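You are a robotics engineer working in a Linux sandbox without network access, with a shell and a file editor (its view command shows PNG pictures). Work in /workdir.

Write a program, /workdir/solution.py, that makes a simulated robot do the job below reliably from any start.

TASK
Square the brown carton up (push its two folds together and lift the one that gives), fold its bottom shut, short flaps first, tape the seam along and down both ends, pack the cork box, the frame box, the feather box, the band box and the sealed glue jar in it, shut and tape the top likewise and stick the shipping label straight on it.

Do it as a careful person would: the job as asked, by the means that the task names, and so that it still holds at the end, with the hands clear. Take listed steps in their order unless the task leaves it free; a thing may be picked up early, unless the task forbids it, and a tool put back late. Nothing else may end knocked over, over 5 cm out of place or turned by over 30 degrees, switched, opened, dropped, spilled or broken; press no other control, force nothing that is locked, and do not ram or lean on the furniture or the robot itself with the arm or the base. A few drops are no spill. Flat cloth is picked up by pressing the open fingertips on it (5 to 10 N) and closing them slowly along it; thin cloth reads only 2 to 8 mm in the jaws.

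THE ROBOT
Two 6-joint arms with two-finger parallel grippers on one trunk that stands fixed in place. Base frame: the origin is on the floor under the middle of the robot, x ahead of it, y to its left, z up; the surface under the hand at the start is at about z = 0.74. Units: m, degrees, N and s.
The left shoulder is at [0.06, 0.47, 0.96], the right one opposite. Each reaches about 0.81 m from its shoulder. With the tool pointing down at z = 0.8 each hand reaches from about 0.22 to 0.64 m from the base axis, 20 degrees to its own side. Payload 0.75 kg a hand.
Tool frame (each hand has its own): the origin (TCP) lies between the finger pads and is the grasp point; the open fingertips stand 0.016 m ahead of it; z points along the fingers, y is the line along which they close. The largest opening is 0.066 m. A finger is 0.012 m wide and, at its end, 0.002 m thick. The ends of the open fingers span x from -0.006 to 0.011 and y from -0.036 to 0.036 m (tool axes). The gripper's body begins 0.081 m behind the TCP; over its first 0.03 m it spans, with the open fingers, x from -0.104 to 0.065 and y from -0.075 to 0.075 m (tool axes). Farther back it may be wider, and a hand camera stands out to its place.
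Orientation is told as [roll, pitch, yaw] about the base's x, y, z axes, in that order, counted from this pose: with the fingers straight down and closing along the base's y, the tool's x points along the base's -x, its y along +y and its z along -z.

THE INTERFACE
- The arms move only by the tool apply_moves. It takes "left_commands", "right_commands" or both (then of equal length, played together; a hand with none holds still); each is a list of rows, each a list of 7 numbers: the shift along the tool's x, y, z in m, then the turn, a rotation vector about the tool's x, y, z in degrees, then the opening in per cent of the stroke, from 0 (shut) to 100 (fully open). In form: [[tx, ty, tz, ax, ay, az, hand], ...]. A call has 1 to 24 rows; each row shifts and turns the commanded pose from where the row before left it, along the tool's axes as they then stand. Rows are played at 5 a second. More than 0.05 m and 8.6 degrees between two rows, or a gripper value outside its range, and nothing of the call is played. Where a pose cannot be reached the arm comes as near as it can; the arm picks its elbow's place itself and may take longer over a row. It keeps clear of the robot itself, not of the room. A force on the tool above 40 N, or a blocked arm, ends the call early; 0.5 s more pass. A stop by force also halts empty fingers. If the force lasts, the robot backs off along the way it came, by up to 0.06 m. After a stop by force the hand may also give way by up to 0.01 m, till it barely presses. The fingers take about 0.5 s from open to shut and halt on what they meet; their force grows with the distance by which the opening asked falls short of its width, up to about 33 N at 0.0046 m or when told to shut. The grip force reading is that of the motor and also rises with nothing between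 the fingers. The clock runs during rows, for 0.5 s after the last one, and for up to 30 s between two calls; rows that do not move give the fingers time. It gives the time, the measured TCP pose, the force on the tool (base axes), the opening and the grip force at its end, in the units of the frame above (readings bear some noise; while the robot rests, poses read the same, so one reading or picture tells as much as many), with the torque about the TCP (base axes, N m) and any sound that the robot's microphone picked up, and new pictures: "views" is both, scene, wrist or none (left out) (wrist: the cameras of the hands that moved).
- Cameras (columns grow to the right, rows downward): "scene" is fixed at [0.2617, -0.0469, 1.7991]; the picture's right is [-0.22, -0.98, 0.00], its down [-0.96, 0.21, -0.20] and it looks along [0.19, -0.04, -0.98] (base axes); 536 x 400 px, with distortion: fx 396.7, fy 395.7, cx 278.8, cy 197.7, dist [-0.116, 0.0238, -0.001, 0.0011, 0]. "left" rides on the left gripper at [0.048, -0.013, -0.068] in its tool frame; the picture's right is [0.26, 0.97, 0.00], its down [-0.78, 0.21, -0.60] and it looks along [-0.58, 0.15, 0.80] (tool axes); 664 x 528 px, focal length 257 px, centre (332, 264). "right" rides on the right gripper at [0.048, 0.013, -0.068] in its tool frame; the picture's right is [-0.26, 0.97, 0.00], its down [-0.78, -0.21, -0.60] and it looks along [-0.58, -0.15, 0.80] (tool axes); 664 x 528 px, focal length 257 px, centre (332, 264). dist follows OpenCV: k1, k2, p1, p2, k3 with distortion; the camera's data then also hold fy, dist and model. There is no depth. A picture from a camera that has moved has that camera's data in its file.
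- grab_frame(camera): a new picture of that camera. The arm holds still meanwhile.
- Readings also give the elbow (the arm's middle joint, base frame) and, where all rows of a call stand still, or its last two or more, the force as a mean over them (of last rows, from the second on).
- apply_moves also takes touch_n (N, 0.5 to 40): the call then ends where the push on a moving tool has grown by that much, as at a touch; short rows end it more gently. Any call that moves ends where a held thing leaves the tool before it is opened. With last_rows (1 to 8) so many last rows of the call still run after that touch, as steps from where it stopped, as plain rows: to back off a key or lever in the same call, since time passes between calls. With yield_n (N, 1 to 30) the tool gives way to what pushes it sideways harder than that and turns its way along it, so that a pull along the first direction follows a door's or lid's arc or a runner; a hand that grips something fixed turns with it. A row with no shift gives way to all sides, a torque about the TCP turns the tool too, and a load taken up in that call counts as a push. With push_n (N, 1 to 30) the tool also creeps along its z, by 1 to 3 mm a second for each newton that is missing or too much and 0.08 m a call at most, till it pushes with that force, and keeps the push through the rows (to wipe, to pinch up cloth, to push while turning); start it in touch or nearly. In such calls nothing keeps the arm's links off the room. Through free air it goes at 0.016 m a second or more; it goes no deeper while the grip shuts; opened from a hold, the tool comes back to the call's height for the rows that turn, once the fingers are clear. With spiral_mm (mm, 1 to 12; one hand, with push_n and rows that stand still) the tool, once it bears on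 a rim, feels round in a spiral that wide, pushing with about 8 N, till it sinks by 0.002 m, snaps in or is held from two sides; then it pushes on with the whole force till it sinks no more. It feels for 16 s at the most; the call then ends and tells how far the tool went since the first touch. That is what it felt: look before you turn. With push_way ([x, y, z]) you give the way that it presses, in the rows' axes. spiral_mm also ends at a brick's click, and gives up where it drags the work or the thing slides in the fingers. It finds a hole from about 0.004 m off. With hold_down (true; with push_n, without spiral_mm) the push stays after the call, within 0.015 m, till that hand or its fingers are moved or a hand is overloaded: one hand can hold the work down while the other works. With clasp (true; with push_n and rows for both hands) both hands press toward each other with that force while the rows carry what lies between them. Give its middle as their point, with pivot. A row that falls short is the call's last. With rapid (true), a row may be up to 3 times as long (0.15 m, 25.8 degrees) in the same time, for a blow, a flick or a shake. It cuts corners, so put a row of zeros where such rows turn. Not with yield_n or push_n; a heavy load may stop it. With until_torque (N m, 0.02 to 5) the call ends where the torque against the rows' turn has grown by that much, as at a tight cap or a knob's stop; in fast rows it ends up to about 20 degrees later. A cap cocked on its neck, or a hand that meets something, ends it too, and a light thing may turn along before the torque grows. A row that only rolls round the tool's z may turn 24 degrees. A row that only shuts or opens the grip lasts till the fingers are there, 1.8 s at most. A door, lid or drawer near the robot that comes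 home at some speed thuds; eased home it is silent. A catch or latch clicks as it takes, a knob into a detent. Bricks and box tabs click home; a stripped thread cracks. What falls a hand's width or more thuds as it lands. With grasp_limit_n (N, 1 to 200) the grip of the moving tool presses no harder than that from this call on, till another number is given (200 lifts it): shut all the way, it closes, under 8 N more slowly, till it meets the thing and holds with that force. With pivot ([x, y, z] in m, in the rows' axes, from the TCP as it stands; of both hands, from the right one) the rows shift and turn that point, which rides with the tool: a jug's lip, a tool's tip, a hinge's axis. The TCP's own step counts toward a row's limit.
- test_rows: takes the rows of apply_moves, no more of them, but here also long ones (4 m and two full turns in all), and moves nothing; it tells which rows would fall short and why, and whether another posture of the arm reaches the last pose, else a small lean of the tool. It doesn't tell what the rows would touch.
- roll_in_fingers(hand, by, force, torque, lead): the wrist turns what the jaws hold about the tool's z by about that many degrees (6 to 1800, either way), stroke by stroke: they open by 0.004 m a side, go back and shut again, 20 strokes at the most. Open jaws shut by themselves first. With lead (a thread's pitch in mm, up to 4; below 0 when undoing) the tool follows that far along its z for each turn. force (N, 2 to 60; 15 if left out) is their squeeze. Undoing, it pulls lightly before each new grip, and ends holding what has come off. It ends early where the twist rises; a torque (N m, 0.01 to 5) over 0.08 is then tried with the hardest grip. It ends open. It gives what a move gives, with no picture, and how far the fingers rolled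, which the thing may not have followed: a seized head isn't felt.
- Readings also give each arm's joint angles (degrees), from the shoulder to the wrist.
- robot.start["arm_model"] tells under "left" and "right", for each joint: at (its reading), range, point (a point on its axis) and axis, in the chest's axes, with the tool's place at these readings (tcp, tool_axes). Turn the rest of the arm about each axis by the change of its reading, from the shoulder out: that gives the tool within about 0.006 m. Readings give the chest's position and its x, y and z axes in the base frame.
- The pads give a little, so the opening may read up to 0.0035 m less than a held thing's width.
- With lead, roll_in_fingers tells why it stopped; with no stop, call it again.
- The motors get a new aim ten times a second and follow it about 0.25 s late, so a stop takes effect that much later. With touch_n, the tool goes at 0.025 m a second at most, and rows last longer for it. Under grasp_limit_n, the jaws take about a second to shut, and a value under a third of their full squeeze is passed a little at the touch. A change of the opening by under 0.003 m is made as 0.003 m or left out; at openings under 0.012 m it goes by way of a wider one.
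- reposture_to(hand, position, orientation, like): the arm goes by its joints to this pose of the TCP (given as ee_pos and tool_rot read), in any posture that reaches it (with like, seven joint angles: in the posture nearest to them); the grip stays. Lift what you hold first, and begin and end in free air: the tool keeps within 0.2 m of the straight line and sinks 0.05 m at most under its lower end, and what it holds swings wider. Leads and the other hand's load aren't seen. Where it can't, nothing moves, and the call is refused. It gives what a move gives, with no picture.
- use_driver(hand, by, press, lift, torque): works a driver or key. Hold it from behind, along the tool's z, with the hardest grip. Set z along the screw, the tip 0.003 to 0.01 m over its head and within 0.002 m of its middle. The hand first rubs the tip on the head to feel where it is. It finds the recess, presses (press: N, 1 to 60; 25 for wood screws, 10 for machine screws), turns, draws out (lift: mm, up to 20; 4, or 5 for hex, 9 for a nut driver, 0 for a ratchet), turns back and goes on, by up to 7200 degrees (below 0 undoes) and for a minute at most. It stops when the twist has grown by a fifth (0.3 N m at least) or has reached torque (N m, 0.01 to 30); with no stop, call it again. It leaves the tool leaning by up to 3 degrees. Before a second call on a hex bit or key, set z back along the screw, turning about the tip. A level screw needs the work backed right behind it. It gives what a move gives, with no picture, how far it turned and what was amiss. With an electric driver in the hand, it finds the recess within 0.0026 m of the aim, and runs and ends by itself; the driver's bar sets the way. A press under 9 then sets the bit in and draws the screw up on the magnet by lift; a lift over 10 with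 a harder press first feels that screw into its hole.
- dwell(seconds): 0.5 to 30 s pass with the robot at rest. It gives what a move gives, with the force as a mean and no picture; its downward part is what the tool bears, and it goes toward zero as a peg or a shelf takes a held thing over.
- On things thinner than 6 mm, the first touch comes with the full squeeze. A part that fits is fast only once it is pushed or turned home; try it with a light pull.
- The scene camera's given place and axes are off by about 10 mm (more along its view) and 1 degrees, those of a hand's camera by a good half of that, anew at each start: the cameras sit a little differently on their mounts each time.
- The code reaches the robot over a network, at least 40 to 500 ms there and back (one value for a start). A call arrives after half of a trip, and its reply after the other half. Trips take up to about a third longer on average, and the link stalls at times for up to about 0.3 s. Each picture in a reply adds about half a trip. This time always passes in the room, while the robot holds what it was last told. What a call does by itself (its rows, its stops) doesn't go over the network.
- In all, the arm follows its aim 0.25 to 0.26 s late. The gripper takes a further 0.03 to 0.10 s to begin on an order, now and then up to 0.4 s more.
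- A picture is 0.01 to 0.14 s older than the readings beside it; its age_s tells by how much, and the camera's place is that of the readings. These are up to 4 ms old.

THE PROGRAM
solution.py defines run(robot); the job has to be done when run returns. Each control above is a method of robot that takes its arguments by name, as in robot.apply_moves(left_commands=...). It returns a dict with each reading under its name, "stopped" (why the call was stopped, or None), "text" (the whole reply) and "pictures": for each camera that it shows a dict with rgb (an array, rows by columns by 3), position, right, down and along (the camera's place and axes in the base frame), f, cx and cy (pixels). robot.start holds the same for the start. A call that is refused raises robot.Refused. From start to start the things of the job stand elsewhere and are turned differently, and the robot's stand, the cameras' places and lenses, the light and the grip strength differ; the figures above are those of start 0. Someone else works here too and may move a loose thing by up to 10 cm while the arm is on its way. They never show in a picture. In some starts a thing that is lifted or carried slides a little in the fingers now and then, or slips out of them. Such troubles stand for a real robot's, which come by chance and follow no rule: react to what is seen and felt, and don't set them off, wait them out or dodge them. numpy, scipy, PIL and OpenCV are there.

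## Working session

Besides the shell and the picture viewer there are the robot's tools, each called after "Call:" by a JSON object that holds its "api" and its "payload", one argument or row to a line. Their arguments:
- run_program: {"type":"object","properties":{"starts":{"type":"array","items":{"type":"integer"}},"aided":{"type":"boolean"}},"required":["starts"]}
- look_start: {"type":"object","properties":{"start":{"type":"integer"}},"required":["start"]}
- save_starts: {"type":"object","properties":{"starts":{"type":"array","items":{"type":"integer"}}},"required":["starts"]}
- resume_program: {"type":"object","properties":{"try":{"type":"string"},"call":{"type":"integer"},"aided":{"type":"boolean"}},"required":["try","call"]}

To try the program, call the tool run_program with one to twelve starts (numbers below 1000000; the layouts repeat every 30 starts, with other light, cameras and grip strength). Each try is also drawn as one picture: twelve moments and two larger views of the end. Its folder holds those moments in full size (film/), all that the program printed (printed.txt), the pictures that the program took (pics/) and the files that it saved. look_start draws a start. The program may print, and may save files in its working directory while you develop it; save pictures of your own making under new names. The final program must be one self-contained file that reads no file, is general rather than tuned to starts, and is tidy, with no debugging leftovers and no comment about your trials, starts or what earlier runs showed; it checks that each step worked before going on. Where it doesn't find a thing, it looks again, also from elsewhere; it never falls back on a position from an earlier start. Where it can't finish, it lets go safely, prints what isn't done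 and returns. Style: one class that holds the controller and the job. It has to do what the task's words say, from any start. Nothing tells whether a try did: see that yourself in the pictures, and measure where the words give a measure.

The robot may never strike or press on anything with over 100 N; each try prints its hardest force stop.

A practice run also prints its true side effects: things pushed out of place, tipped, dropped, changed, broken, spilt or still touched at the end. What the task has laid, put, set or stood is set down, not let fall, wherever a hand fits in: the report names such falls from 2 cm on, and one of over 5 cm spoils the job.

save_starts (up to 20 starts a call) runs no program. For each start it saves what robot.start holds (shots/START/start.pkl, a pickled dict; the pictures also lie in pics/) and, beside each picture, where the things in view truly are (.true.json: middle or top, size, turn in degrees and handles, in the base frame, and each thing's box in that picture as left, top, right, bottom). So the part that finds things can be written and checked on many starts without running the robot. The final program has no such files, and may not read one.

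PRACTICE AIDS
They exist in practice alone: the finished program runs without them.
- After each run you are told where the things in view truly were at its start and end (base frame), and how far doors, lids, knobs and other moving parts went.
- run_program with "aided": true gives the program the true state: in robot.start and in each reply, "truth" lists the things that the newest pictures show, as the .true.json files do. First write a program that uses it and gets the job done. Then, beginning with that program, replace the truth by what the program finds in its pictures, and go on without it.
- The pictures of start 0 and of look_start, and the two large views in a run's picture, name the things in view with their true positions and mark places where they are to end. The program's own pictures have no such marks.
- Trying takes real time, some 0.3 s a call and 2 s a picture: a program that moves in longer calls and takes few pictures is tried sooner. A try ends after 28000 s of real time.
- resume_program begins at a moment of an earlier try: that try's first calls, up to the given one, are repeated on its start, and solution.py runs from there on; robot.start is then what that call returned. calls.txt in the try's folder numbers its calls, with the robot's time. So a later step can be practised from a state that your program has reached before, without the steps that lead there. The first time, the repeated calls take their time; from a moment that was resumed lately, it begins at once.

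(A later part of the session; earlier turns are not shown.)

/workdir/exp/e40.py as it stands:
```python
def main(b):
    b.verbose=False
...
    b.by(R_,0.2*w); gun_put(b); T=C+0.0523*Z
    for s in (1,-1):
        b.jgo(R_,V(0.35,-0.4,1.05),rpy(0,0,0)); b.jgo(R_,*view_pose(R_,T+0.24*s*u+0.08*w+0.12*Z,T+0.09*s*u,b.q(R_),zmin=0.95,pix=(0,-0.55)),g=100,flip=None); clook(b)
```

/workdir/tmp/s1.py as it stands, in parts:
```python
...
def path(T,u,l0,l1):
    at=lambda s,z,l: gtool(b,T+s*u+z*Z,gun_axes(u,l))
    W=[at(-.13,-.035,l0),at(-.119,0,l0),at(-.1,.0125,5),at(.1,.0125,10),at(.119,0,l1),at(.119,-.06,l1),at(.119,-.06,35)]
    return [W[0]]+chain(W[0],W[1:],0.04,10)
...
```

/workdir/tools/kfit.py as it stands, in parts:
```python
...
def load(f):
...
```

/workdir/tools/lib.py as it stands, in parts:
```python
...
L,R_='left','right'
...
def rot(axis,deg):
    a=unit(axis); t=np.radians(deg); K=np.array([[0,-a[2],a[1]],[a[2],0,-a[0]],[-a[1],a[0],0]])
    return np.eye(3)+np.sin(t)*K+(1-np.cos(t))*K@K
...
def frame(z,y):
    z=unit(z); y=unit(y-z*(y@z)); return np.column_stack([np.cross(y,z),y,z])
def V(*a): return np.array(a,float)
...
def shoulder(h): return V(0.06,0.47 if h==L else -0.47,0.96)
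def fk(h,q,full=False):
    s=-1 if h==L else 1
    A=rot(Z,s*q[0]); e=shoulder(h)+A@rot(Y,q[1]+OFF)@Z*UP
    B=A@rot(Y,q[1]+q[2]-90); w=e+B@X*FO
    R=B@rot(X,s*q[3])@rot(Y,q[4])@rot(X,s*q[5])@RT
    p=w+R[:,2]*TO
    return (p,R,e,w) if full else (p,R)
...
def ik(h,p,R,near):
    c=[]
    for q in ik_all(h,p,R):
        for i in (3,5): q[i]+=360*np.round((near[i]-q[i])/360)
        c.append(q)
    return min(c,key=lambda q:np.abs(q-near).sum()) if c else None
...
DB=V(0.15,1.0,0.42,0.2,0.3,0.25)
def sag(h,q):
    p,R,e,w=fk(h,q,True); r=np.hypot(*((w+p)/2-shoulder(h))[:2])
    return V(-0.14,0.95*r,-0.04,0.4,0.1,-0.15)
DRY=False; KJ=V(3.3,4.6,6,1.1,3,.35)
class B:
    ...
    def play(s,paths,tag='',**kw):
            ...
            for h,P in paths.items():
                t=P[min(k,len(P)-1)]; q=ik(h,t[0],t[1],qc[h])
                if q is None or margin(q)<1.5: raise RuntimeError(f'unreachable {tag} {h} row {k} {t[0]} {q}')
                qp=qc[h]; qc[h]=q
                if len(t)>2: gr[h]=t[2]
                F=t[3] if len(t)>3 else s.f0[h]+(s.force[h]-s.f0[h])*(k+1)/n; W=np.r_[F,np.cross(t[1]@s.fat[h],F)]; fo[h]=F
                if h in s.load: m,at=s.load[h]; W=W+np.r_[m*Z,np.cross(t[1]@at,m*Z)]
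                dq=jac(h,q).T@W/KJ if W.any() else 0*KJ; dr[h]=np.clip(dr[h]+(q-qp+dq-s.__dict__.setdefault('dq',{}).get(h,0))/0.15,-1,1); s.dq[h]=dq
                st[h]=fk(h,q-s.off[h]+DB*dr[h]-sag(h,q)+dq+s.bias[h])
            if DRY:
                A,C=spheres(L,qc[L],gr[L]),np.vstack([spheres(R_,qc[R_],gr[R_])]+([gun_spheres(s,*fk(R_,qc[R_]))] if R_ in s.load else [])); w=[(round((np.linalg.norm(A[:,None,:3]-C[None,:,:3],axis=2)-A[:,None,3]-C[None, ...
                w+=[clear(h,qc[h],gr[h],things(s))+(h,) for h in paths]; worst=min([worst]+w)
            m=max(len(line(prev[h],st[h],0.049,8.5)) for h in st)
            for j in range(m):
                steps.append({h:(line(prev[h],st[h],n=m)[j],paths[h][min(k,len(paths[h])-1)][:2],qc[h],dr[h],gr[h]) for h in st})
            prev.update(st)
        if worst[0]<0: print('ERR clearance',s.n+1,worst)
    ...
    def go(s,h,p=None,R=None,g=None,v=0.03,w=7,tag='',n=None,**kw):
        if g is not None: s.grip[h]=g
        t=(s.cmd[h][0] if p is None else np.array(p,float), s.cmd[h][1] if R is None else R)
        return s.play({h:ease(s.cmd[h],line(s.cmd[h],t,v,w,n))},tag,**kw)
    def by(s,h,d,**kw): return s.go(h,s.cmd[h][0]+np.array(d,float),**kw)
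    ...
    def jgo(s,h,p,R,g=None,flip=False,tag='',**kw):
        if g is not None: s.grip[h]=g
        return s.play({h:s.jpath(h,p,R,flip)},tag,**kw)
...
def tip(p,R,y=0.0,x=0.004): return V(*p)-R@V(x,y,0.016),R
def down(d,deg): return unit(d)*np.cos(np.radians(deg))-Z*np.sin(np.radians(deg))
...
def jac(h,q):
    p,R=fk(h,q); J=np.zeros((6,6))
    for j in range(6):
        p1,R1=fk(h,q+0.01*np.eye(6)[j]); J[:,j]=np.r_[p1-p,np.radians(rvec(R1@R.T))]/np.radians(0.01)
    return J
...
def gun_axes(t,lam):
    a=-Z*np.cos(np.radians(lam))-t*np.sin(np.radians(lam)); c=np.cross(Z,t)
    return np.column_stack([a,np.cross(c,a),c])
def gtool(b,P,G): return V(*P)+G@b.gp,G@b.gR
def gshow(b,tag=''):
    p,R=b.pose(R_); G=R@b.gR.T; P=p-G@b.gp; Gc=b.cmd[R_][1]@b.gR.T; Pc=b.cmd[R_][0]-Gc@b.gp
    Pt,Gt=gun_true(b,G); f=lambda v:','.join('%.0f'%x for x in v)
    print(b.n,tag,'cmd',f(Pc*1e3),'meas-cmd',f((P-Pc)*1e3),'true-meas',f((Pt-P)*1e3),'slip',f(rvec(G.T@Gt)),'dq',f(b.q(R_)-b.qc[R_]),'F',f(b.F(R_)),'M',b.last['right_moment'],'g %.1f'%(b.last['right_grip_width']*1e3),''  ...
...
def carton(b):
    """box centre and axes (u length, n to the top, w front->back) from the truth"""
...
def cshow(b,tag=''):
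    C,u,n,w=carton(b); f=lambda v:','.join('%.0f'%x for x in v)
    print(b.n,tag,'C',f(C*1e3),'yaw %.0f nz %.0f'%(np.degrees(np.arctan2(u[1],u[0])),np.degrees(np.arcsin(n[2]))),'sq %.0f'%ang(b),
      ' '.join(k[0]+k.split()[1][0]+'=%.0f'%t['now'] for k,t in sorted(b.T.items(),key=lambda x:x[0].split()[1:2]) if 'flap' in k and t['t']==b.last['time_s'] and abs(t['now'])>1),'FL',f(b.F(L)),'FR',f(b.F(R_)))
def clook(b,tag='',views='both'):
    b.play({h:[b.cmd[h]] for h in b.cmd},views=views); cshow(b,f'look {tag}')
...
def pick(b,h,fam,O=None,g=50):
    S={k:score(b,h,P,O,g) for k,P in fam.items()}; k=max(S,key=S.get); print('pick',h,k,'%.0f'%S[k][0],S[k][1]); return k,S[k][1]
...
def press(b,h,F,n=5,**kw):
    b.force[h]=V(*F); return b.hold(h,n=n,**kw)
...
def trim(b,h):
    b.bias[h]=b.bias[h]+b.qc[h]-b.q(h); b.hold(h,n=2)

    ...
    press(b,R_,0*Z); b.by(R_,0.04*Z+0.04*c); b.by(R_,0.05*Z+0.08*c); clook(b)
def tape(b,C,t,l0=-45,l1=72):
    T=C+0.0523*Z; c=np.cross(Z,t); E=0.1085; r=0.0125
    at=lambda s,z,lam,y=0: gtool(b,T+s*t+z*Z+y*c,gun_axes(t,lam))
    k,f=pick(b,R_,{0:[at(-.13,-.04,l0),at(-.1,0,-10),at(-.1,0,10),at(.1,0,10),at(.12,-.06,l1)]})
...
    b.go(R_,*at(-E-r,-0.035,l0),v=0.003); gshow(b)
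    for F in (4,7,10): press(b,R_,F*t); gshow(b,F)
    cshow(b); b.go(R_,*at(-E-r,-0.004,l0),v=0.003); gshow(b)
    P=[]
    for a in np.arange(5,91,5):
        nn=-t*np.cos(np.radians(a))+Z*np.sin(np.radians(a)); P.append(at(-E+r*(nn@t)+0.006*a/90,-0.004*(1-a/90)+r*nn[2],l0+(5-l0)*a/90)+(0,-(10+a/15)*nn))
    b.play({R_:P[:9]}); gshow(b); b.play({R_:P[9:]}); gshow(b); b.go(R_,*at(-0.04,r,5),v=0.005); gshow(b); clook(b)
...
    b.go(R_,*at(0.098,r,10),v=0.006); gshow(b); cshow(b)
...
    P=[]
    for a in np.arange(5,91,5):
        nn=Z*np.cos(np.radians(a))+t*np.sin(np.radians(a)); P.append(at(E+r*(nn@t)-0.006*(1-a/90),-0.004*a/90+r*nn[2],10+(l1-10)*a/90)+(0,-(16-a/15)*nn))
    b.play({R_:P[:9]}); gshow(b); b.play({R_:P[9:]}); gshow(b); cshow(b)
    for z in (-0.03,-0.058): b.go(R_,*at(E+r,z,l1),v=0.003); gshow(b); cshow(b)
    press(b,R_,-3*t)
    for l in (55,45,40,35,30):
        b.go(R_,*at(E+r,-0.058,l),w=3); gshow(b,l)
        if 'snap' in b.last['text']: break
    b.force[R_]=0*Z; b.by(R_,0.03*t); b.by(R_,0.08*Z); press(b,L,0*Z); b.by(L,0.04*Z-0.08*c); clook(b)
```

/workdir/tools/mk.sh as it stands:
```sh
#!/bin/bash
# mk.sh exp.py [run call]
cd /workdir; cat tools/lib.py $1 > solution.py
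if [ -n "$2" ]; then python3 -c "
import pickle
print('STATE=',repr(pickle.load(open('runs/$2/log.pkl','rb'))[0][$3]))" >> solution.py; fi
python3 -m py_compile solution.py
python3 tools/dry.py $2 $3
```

```bash
cd /workdir; python3 - <<'E'
import pickle,numpy as np,glob
np.set_printoptions(precision=2,suppress=True,linewidth=200)
O=[pickle.load(open(f'runs/059_start{k}/out.pkl','rb')) for k in (0,7,10)]
f=lambda v:' '.join('%5.2f'%x for x in v)
for i in range(len(O[0])):
    o=O[0][i]; print('%5.1f'%o['right'][0][1],'|',f(o['right'][1]-o['right'][0]),'| q2:',f([(x[i][h][1]-x[i][h][0])[1] for x in O for h in ('left','right')]))
E
```

```text
-10.0 | -0.13  0.93 -0.14  0.15  0.23  0.04 | q2:  0.98  0.93  0.92  0.95  1.00  1.04
-10.0 | -0.23  0.86 -0.04  0.42  0.15 -0.19 | q2:  0.82  0.86  0.81  0.89  0.91  0.93
-10.0 | -0.23  0.86 -0.04  0.42  0.15 -0.19 | q2:  0.82  0.86  0.81  0.93  0.91  0.93
 -9.6 | -0.29  0.40 -0.02  0.11 -0.28 -0.13 | q2:  0.40  0.40  0.44  0.51  0.48  0.52
 -9.2 | -0.66 -0.05  0.13  0.86 -0.48 -0.67 | q2:  0.03 -0.05  0.08  0.10  0.10  0.10
 -8.8 | -0.39 -0.40 -0.12  0.37 -0.30 -0.61 | q2: -0.42 -0.40 -0.37 -0.29 -0.31 -0.32
 -8.4 | -0.31 -0.76 -0.14  0.19 -0.26 -0.36 | q2: -0.78 -0.76 -0.80 -0.69 -0.72 -0.71
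 -8.0 | -0.46 -0.99 -0.03  0.25 -0.26 -0.41 | q2: -0.82 -0.99 -0.80 -1.01 -0.74 -1.01
 -7.6 | -0.36 -1.02  0.04  0.18 -0.48 -0.12 | q2: -0.97 -1.02 -1.04 -1.02 -0.67 -0.94
 -7.2 | -0.21 -0.93 -0.15  0.09 -0.25 -0.24 | q2: -1.02 -0.93 -1.26 -0.74 -0.71 -1.02
 -6.8 | -0.36 -0.94 -0.01  0.26 -0.41 -0.36 | q2: -1.05 -0.94 -1.16 -1.00 -0.73 -0.87
 -6.8 | -0.39 -0.97  0.08  0.38 -0.50 -0.45 | q2: -1.03 -0.97 -1.05 -1.01 -0.76 -0.89
 -7.2 | -0.10 -0.60  0.50  0.55  0.07 -0.13 | q2: -0.66 -0.60 -0.67 -0.45 -0.34 -0.44
 -7.6 | -0.14 -0.18  0.47  0.81  0.37 -0.24 | q2: -0.22 -0.18 -0.25 -0.10  0.10 -0.04
 -8.0 | -0.16  0.24  0.67  0.56  0.49 -0.38 | q2:  0.14  0.24  0.13  0.31  0.50  0.35
 -8.4 | -0.02  0.66  0.88  0.66  0.06  0.05 | q2:  0.54  0.66  0.56  0.69  0.92  0.79
 -8.8 | -0.05  0.86  0.72  0.75  0.27 -0.16 | q2:  0.81  0.86  0.88  0.85  0.95  0.81
 -9.2 | -0.16  0.77  0.77  0.99  0.30 -0.48 | q2:  0.77  0.77  0.85  0.96  1.13  0.89
 -9.6 | -0.10  0.72  0.76  0.73  0.37  0.06 | q2:  0.77  0.72  0.73  0.87  0.92  0.98
-10.0 | -0.21  0.85  0.56  0.89  0.47 -0.22 | q2:  0.84  0.85  0.71  0.95  0.82  0.67
-10.4 | -0.18  0.75  0.45  0.57  0.58  0.09 | q2:  0.84  0.75  0.94  0.88  0.81  0.86
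-10.8 | -0.29  0.68  0.53  0.90  0.55 -0.28 | q2:  0.77  0.68  0.74  1.01  0.84  0.81
-10.8 | -0.35  0.65  0.56  0.90  0.47 -0.38 | q2:  0.79  0.65  0.72  1.03  0.79  0.79
-10.8 | -0.35  0.65  0.56  0.90  0.47 -0.38 | q2:  0.79  0.65  0.72  1.02  0.79  0.79
 -8.5 | -0.48 -0.87 -0.49  0.26  0.14 -0.43 | q2: -1.05 -0.87 -1.12 -0.65 -0.63 -0.96
 -8.5 | -0.25 -0.93 -0.11  0.19  0.00 -0.27 | q2: -0.78 -0.93 -1.09 -0.66 -0.64 -0.90
-11.5 | -0.03  0.82  0.61  0.47  0.60  0.25 | q2:  0.96  0.82  0.73  0.95  1.05  0.83
-11.5 | -0.08  0.84  0.39  0.35  0.60  0.31 | q2:  0.83  0.84  0.79  0.95  0.91  0.83
 -5.0 | -0.51 -1.02 -0.14  0.09 -0.26 -0.53 | q2: -1.47 -1.02 -1.18 -0.90 -0.99 -1.06
 -5.0 | -0.39 -0.90 -0.00  0.18 -0.37 -0.44 | q2: -1.41 -0.90 -0.89 -0.83 -0.94 -0.95
-15.0 | -0.66  0.62  0.92  1.55  0.41 -0.56 | q2:  0.72  0.62  0.77  0.57  0.91  0.70
-15.0 | -0.72  0.59  0.86  1.48  0.41 -0.52 | q2:  0.59  0.59  0.74  0.52  0.88  0.66
 -5.0 | -0.47 -1.23  0.05  0.11 -0.22 -0.58 | q2: -1.05 -1.23 -1.18 -0.95 -0.86 -1.07
 -5.0 | -0.47 -1.11  0.17  0.21 -0.07 -0.54 | q2: -0.98 -1.11 -1.17 -0.95 -0.86 -1.03
-15.0 | -0.54  0.68  0.55  1.03  0.82 -0.48 | q2:  0.67  0.68  0.63  0.48  0.73  0.80
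-15.0 | -0.62  0.59  0.60  1.00  0.72 -0.66 | q2:  0.75  0.59  0.65  0.44  0.65  0.81
 35.0 | -0.20 -0.59  0.25  1.17  0.94 -0.12 | q2: -0.88 -0.59 -0.88 -0.44 -0.67 -0.78
 35.0 | -0.16 -0.54  0.18  0.93  0.78 -0.08 | q2: -0.80 -0.54 -0.86 -0.42 -0.58 -0.74
 35.0 | -0.16 -0.54  0.18  0.93  0.78 -0.08 | q2: -0.80 -0.54 -0.86 -0.42 -0.58 -0.74
 35.4 | -0.17 -0.84 -0.01  0.55  0.29 -0.39 | q2: -0.87 -0.84 -0.88 -0.66 -0.51 -0.93
 35.8 | -0.22 -0.86  0.28  0.41 -0.06  0.09 | q2: -1.04 -0.86 -0.68 -0.70 -0.38 -0.70
 36.2 | -0.14 -0.83  0.06  0.04 -0.17  0.11 | q2: -0.70 -0.83 -1.05 -0.79 -0.58 -0.87
 36.6 | -0.23 -0.75 -0.08  0.27 -0.04 -0.31 | q2: -0.84 -0.75 -1.11 -1.04 -0.64 -0.53
 37.0 | -0.18 -0.77  0.09  0.42 -0.17 -0.34 | q2: -1.03 -0.77 -1.20 -0.85 -0.39 -0.80
 37.4 | -0.31 -0.72  0.00  0.47 -0.16 -0.62 | q2: -1.03 -0.72 -0.58 -0.92 -0.67 -0.73
 37.8 | -0.26 -0.95  0.36  0.63 -0.33 -0.49 | q2: -0.80 -0.95 -0.68 -0.97 -0.81 -0.73
 38.2 | -0.22 -0.74 -0.11  0.69  0.18 -0.74 | q2: -1.08 -0.74 -0.73 -0.79 -0.72 -0.93
 38.2 | -0.19 -0.74 -0.03  0.59  0.16 -0.55 | q2: -1.13 -0.74 -0.73 -0.70 -0.64 -0.82
 37.8 | -0.02 -0.31  0.28  0.96  0.30 -0.21 | q2: -0.45 -0.31 -0.28 -0.36 -0.18 -0.53
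 37.4 |  0.02  0.01  0.73  0.77  0.50 -0.07 | q2: -0.02  0.01  0.05  0.08  0.23 -0.03
 37.0 | -0.03  0.47  0.76  0.84  0.35 -0.32 | q2:  0.39  0.47  0.44  0.49  0.65  0.32
 36.6 | -0.17  0.92  0.29  1.11  0.66 -0.51 | q2:  0.86  0.92  0.83  0.85  1.05  0.78
 36.2 | -0.05  1.27  0.21  1.05  0.72 -0.12 | q2:  1.25  1.27  1.28  1.21  1.44  1.10
 35.8 | -0.04  1.61  0.60  0.79  0.23 -0.21 | q2:  1.63  1.61  1.67  1.66  1.85  1.53
 35.4 | -0.05  1.71  0.67  0.77  0.30 -0.10 | q2:  2.02  1.71  1.90  1.73  1.98  1.90
 35.0 | -0.05  1.94  0.42  1.06  0.57 -0.08 | q2:  1.77  1.94  1.88  1.82  2.02  2.16
 34.6 | -0.05  1.61  0.68  1.12  0.10 -0.22 | q2:  1.81  1.61  1.75  1.59  1.93  2.14
 34.2 | -0.02  1.88  0.47  1.03  0.45 -0.51 | q2:  1.90  1.88  1.73  1.71  2.23  2.03
 34.2 | -0.04  1.88  0.40  1.12  0.44 -0.54 | q2:  1.99  1.88  1.73  1.71  1.87  1.96
 34.2 | -0.04  1.88  0.40  1.12  0.44 -0.54 | q2:  1.99  1.88  1.72  1.74  1.87  1.96
 36.5 | -0.18 -0.46  0.36  0.17 -0.35  0.02 | q2: -0.46 -0.46 -0.49 -0.56 -0.47 -0.28
 36.5 | -0.15 -0.48  0.40  0.24 -0.25 -0.07 | q2: -0.43 -0.48 -0.47 -0.62 -0.49 -0.29
 33.5 |  0.16  1.77  0.94  0.77  0.44  0.31 | q2:  1.42  1.77  1.75  1.84  2.03  1.67
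 33.5 |  0.13  1.77  0.81  0.83  0.39  0.21 | q2:  1.43  1.77  1.69  1.79  2.01  1.67
 40.0 | -0.14 -0.32 -0.71  0.24  0.00 -0.29 | q2: -0.56 -0.32 -0.73 -0.91 -0.18 -0.47
 40.0 | -0.09 -0.29 -0.66  0.26  0.02 -0.15 | q2: -0.53 -0.29 -0.75 -0.74 -0.14 -0.44
 30.0 | -0.07  1.48  0.21  1.39  0.85 -0.83 | q2:  1.88  1.48  1.38  1.41  1.45  2.02
 30.0 | -0.08  1.51  0.13  1.43  0.89 -0.89 | q2:  1.83  1.51  1.33  1.46  1.35  2.04
 40.0 | -0.20 -0.76 -0.33  0.29 -0.09 -0.20 | q2: -0.53 -0.76 -0.74 -1.03 -0.69 -0.54
 40.0 | -0.21 -0.76 -0.31  0.40 -0.09 -0.27 | q2: -0.40 -0.76 -0.66 -1.10 -0.52 -0.56
 30.0 | -0.10  1.93  0.44  1.24  0.36 -0.34 | q2:  1.74  1.93  1.79  1.66  2.18  2.15
 30.0 | -0.11  1.95  0.36  1.29  0.40 -0.40 | q2:  1.73  1.95  1.70  1.67  2.16  1.97
```

```bash
cd /workdir; cat > tools/fitdb.py <<'E'
import sys,glob; sys.path.insert(0,'tools')
from lib import *
def grav(h,q,m=0):
    p,R,e,w=fk(h,q,True); s=shoulder(h); A=rot(Z,(-1 if h==L else 1)*q[0]); ax=A@Y
    J=jac(h,q); hand=w+0.09*R[:,2]-0.01*R[:,0]
    t=J.T@np.r_[-8*Z,np.cross(hand-p,-8*Z)]
    t[2]+=np.cross(.55*(w-e),-8*Z)@ax; t[1]+=np.cross(e+.55*(w-e)-s,-8*Z)@ax+np.cross(.8*(e-s),-8*Z)@ax
    return t
D=[]
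for f in sorted(glob.glob('runs/*/log.pkl')):
    try: log,hist=pickle.load(open(f,'rb'))
    except Exception: continue
    for n,tag,r,cmd in hist:
        if n not in log or n-1 not in log or r.get('stopped'): continue
        s=pickle.loads(log[n]); s0=pickle.loads(log[n-1])
        if 'dir' not in s: continue
        for h in (L,R_):
            if h in s.get('load',{}) or np.any(s.get('force',{h:0})[h]) or s['cmd'][h][0][2]<0.99: continue
            qm=np.delete(r[h+'_joint angles'],2); qr=ik(h,*s['raw'][h],qm)
            if qr is None or abs(qm[4])<20: continue
            D.append((qm-qr,s['dir'][h],s['qc'][h]-s0['qc'][h],grav(h,qm),h==L))
E,Dr,Mv,G,H=map(np.array,zip(*D)); print(len(E))
for j in range(6):
    m=(np.abs(Mv[:,j])>3)&(Dr[:,j]==np.sign(Mv[:,j])); A=np.c_[np.ones(m.sum()),H[m],G[m,j],-Dr[m,j],-Dr[m,j]*np.abs(G[m,j])]; y=E[m,j]; w=np.ones(len(y))
    for i in range(10): c=np.linalg.lstsq(A*w[:,None],y*w,rcond=None)[0]; r=y-A@c; w=1/np.sqrt(1+(r/.3)**2)
    print(j,m.sum(),c.round(3),'mad',np.median(np.abs(r)).round(2),'g',G[m,j].min().round(1),G[m,j].max().round(1))
for q in (V(25,-10,100,10,60,20),V(28,35,55,-30,50,-20)): print(grav(R_,q))
E
python3 tools/fitdb.py
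```

```text
289
0 46 [-1.8000e-01  2.4200e-01  3.9666e+11  2.0900e-01 -3.7302e+11] mad 0.08 g -0.0 0.0
1 58 [-0.403 -0.879  0.19   1.575 -0.06 ] mad 0.38 g 2.2 9.6
2 59 [-4.171 -0.091  1.144  2.345 -0.491] mad 0.27 g 3.5 4.2
3 53 [ 0.266 -0.325  0.006  0.334 -0.597] mad 0.24 g -0.7 0.6
4 54 [-0.163  0.332 -0.368  0.252 -0.245] mad 0.25 g -0.4 0.4
5 59 [-0.22   0.277  1.776  0.319 -5.162] mad 0.26 g -0.1 0.0
[-0.      4.292   4.145  -0.0749  0.4185  0.0265]
[ 0.      9.1876  4.2403  0.2278  0.4506 -0.0528]
```

```bash
cd /workdir
python3 - <<'E'
s=open('tools/lib.py').read()
s=s.replace("return V(-0.14,0.95*r,-0.04,0.4,0.1,-0.15)","return V(-0.2,-0.1+2.7*(r-.4),0.25,0.55,0.1,-0.2)\ndef dband(h,q,m=0):\n    p,R,e,w=fk(h,q,True); r=np.hypot(*((w+p)/2-shoulder(h))[:2])\n    return V(.1,.9+1.8*(r-.4)+.05*m,.35,.3,.35,.15)")
s=s.replace("q-s.off[h]+DB*dr[h]","q-s.off[h]+dband(h,q,3*(h in s.load))*dr[h]")
a=s.index('def tape(')
s=s[:a]+'''def tape(b,C,t,l0=-45,l1=72):
    T=C+0.0523*Z; c=np.cross(Z,t); E=0.1085; r=0.0125
    at=lambda s,z,lam,y=0: gtool(b,T+s*t+z*Z+y*c,gun_axes(t,lam))
    def same():
        if np.linalg.norm(carton(b)[0]-C)>0.012 and not DRY: raise RuntimeError('carton moved')
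    k,f=pick(b,R_,{0:[at(-.13,-.04,l0),at(-.1,0,-10),at(-.1,0,10),at(.1,0,10),at(.12,-.06,l1)]})
    b.jgo(R_,*at(-E-0.03,0.04,0,0.1),flip=f); b.go(R_,*at(-E-0.025,-0.035,l0)); trim(b,R_); clook(b,views='scene'); gshow(b)
    b.go(R_,*at(-E-r,-0.035,l0),v=0.003); gshow(b)
    for F in (4,7,10,12): press(b,R_,F*t); gshow(b,F)
    cshow(b); b.go(R_,*at(-E-r,-0.002,l0),v=0.003); gshow(b); b.force[R_]=0*t; b.go(R_,*at(-E-r,0.004,l0),n=4); gshow(b); b.go(R_,*at(-E-r,0.025,0),v=0.005); b.go(R_,*at(-0.097,0.022,6),v=0.005); b.go(R_,*at(-0.097,r,6),v=0.003); gshow(b)
    press(b,R_,-16*Z); gshow(b); b.go(R_,*at(-0.04,r,6),v=0.005); gshow(b); clook(b); same()
    press(b,L,0*Z); b.by(L,0.03*Z+0.03*t); b.by(L,-0.2*c); Rl=frame(down(rot(Z,35)@c,45),np.cross(Z,rot(Z,35)@c))
    b.go(R_,*at(0.08,r,10),v=0.006); gshow(b); cshow(b)
    p=T-0.066*c-0.0*t; b.jgo(L,*tip(p+0.03*Z+0.1*Y,Rl),g=0); b.go(L,*tip(p+0.02*Z,Rl)); b.go(L,*tip(p,Rl),v=0.005); press(b,L,-20*Z); clook(b); same()
    b.force[R_]=-9*Z; b.go(R_,*at(0.101,r,10),v=0.003); gshow(b); press(b,R_,0*Z); b.go(R_,*at(E+r+.012,r+.005,l1),w=5); b.go(R_,*at(E+r+.008,-0.007,l1),v=0.004); trim(b,R_); b.go(R_,*at(E+r,-0.008,l1),v=0.003); gshow(b)
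    for F in (4,7,10): press(b,R_,-F*t); gshow(b,F)
    for z in (-0.03,-0.058): b.go(R_,*at(E+r,z,l1),v=0.003); gshow(b); cshow(b)
    press(b,R_,-3*t)
    for l in (55,45,40,35,30):
        b.go(R_,*at(E+r,-0.058,l),w=3); gshow(b,l)
        if 'snap' in b.last['text']: break
    b.force[R_]=0*Z; b.by(R_,0.03*t); b.by(R_,0.08*Z); press(b,L,0*Z); b.by(L,0.04*Z-0.08*c); clook(b)
'''
open('tools/lib.py','w').write(s)
E
sed -i 's/b.by(R_,0.2\*w); gun_put(b)/b.by(R_,0.2*w); b.jgo(L,V(.3,.3,1.05),rpy(0,0,-40)); gun_put(b)/' exp/e40.py
V=1 tools/mk.sh exp/e40.py 057_start0 243 | grep -E "pick|ERR"
```

```text
DRY pick right 0 17 False
DRY ERR clearance 303 (np.float64(-0.063), 'red tape gun', 'right')
```

```bash
cd /workdir; ls; ls exp tools; wc -l tools/lib.py; cat exp/e40.py
```

```text
__pycache__
exp
pics
runs
shots
solution.py
start0
tmp
tools
exp:
e1.py
e10.py
e11.py
e12.py
e13.py
e14.py
e15.py
e16.py
e17.py
e18.py
e19.py
e2.py
e20.py
e21.py
e22.py
e23.py
e24.py
e25.py
e26.py
e27.py
e28.py
e29.py
e3.py
e30.py
e31.py
e32.py
e33.py
e34.py
e35.py
e36.py
e37.py
e38.py
e39.py
e4.py
e40.py
e41.py
e5.py
e6.py
e7.py
e8.py
e9.py

tools:
ba.py
base0.py
cam0.py
crop.py
dry.py
fitdb.py
hist.py
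kfit.py
last.sh
lay.py
lib.py
mk.sh
mont.py
pics.sh
tau.py
379 tools/lib.py
def main(b):
    b.verbose=False
    C,u,n,w=level(b); tape(b,C,u,-15)
    b.by(R_,0.2*w); b.jgo(L,V(.3,.3,1.05),rpy(0,0,-40)); gun_put(b); T=C+0.0523*Z
    for s in (1,-1):
        b.jgo(R_,V(0.35,-0.4,1.05),rpy(0,0,0)); b.jgo(R_,*view_pose(R_,T+0.24*s*u+0.08*w+0.12*Z,T+0.09*s*u,b.q(R_),zmin=0.95,pix=(0,-0.55)),g=100,flip=None); clook(b)
```

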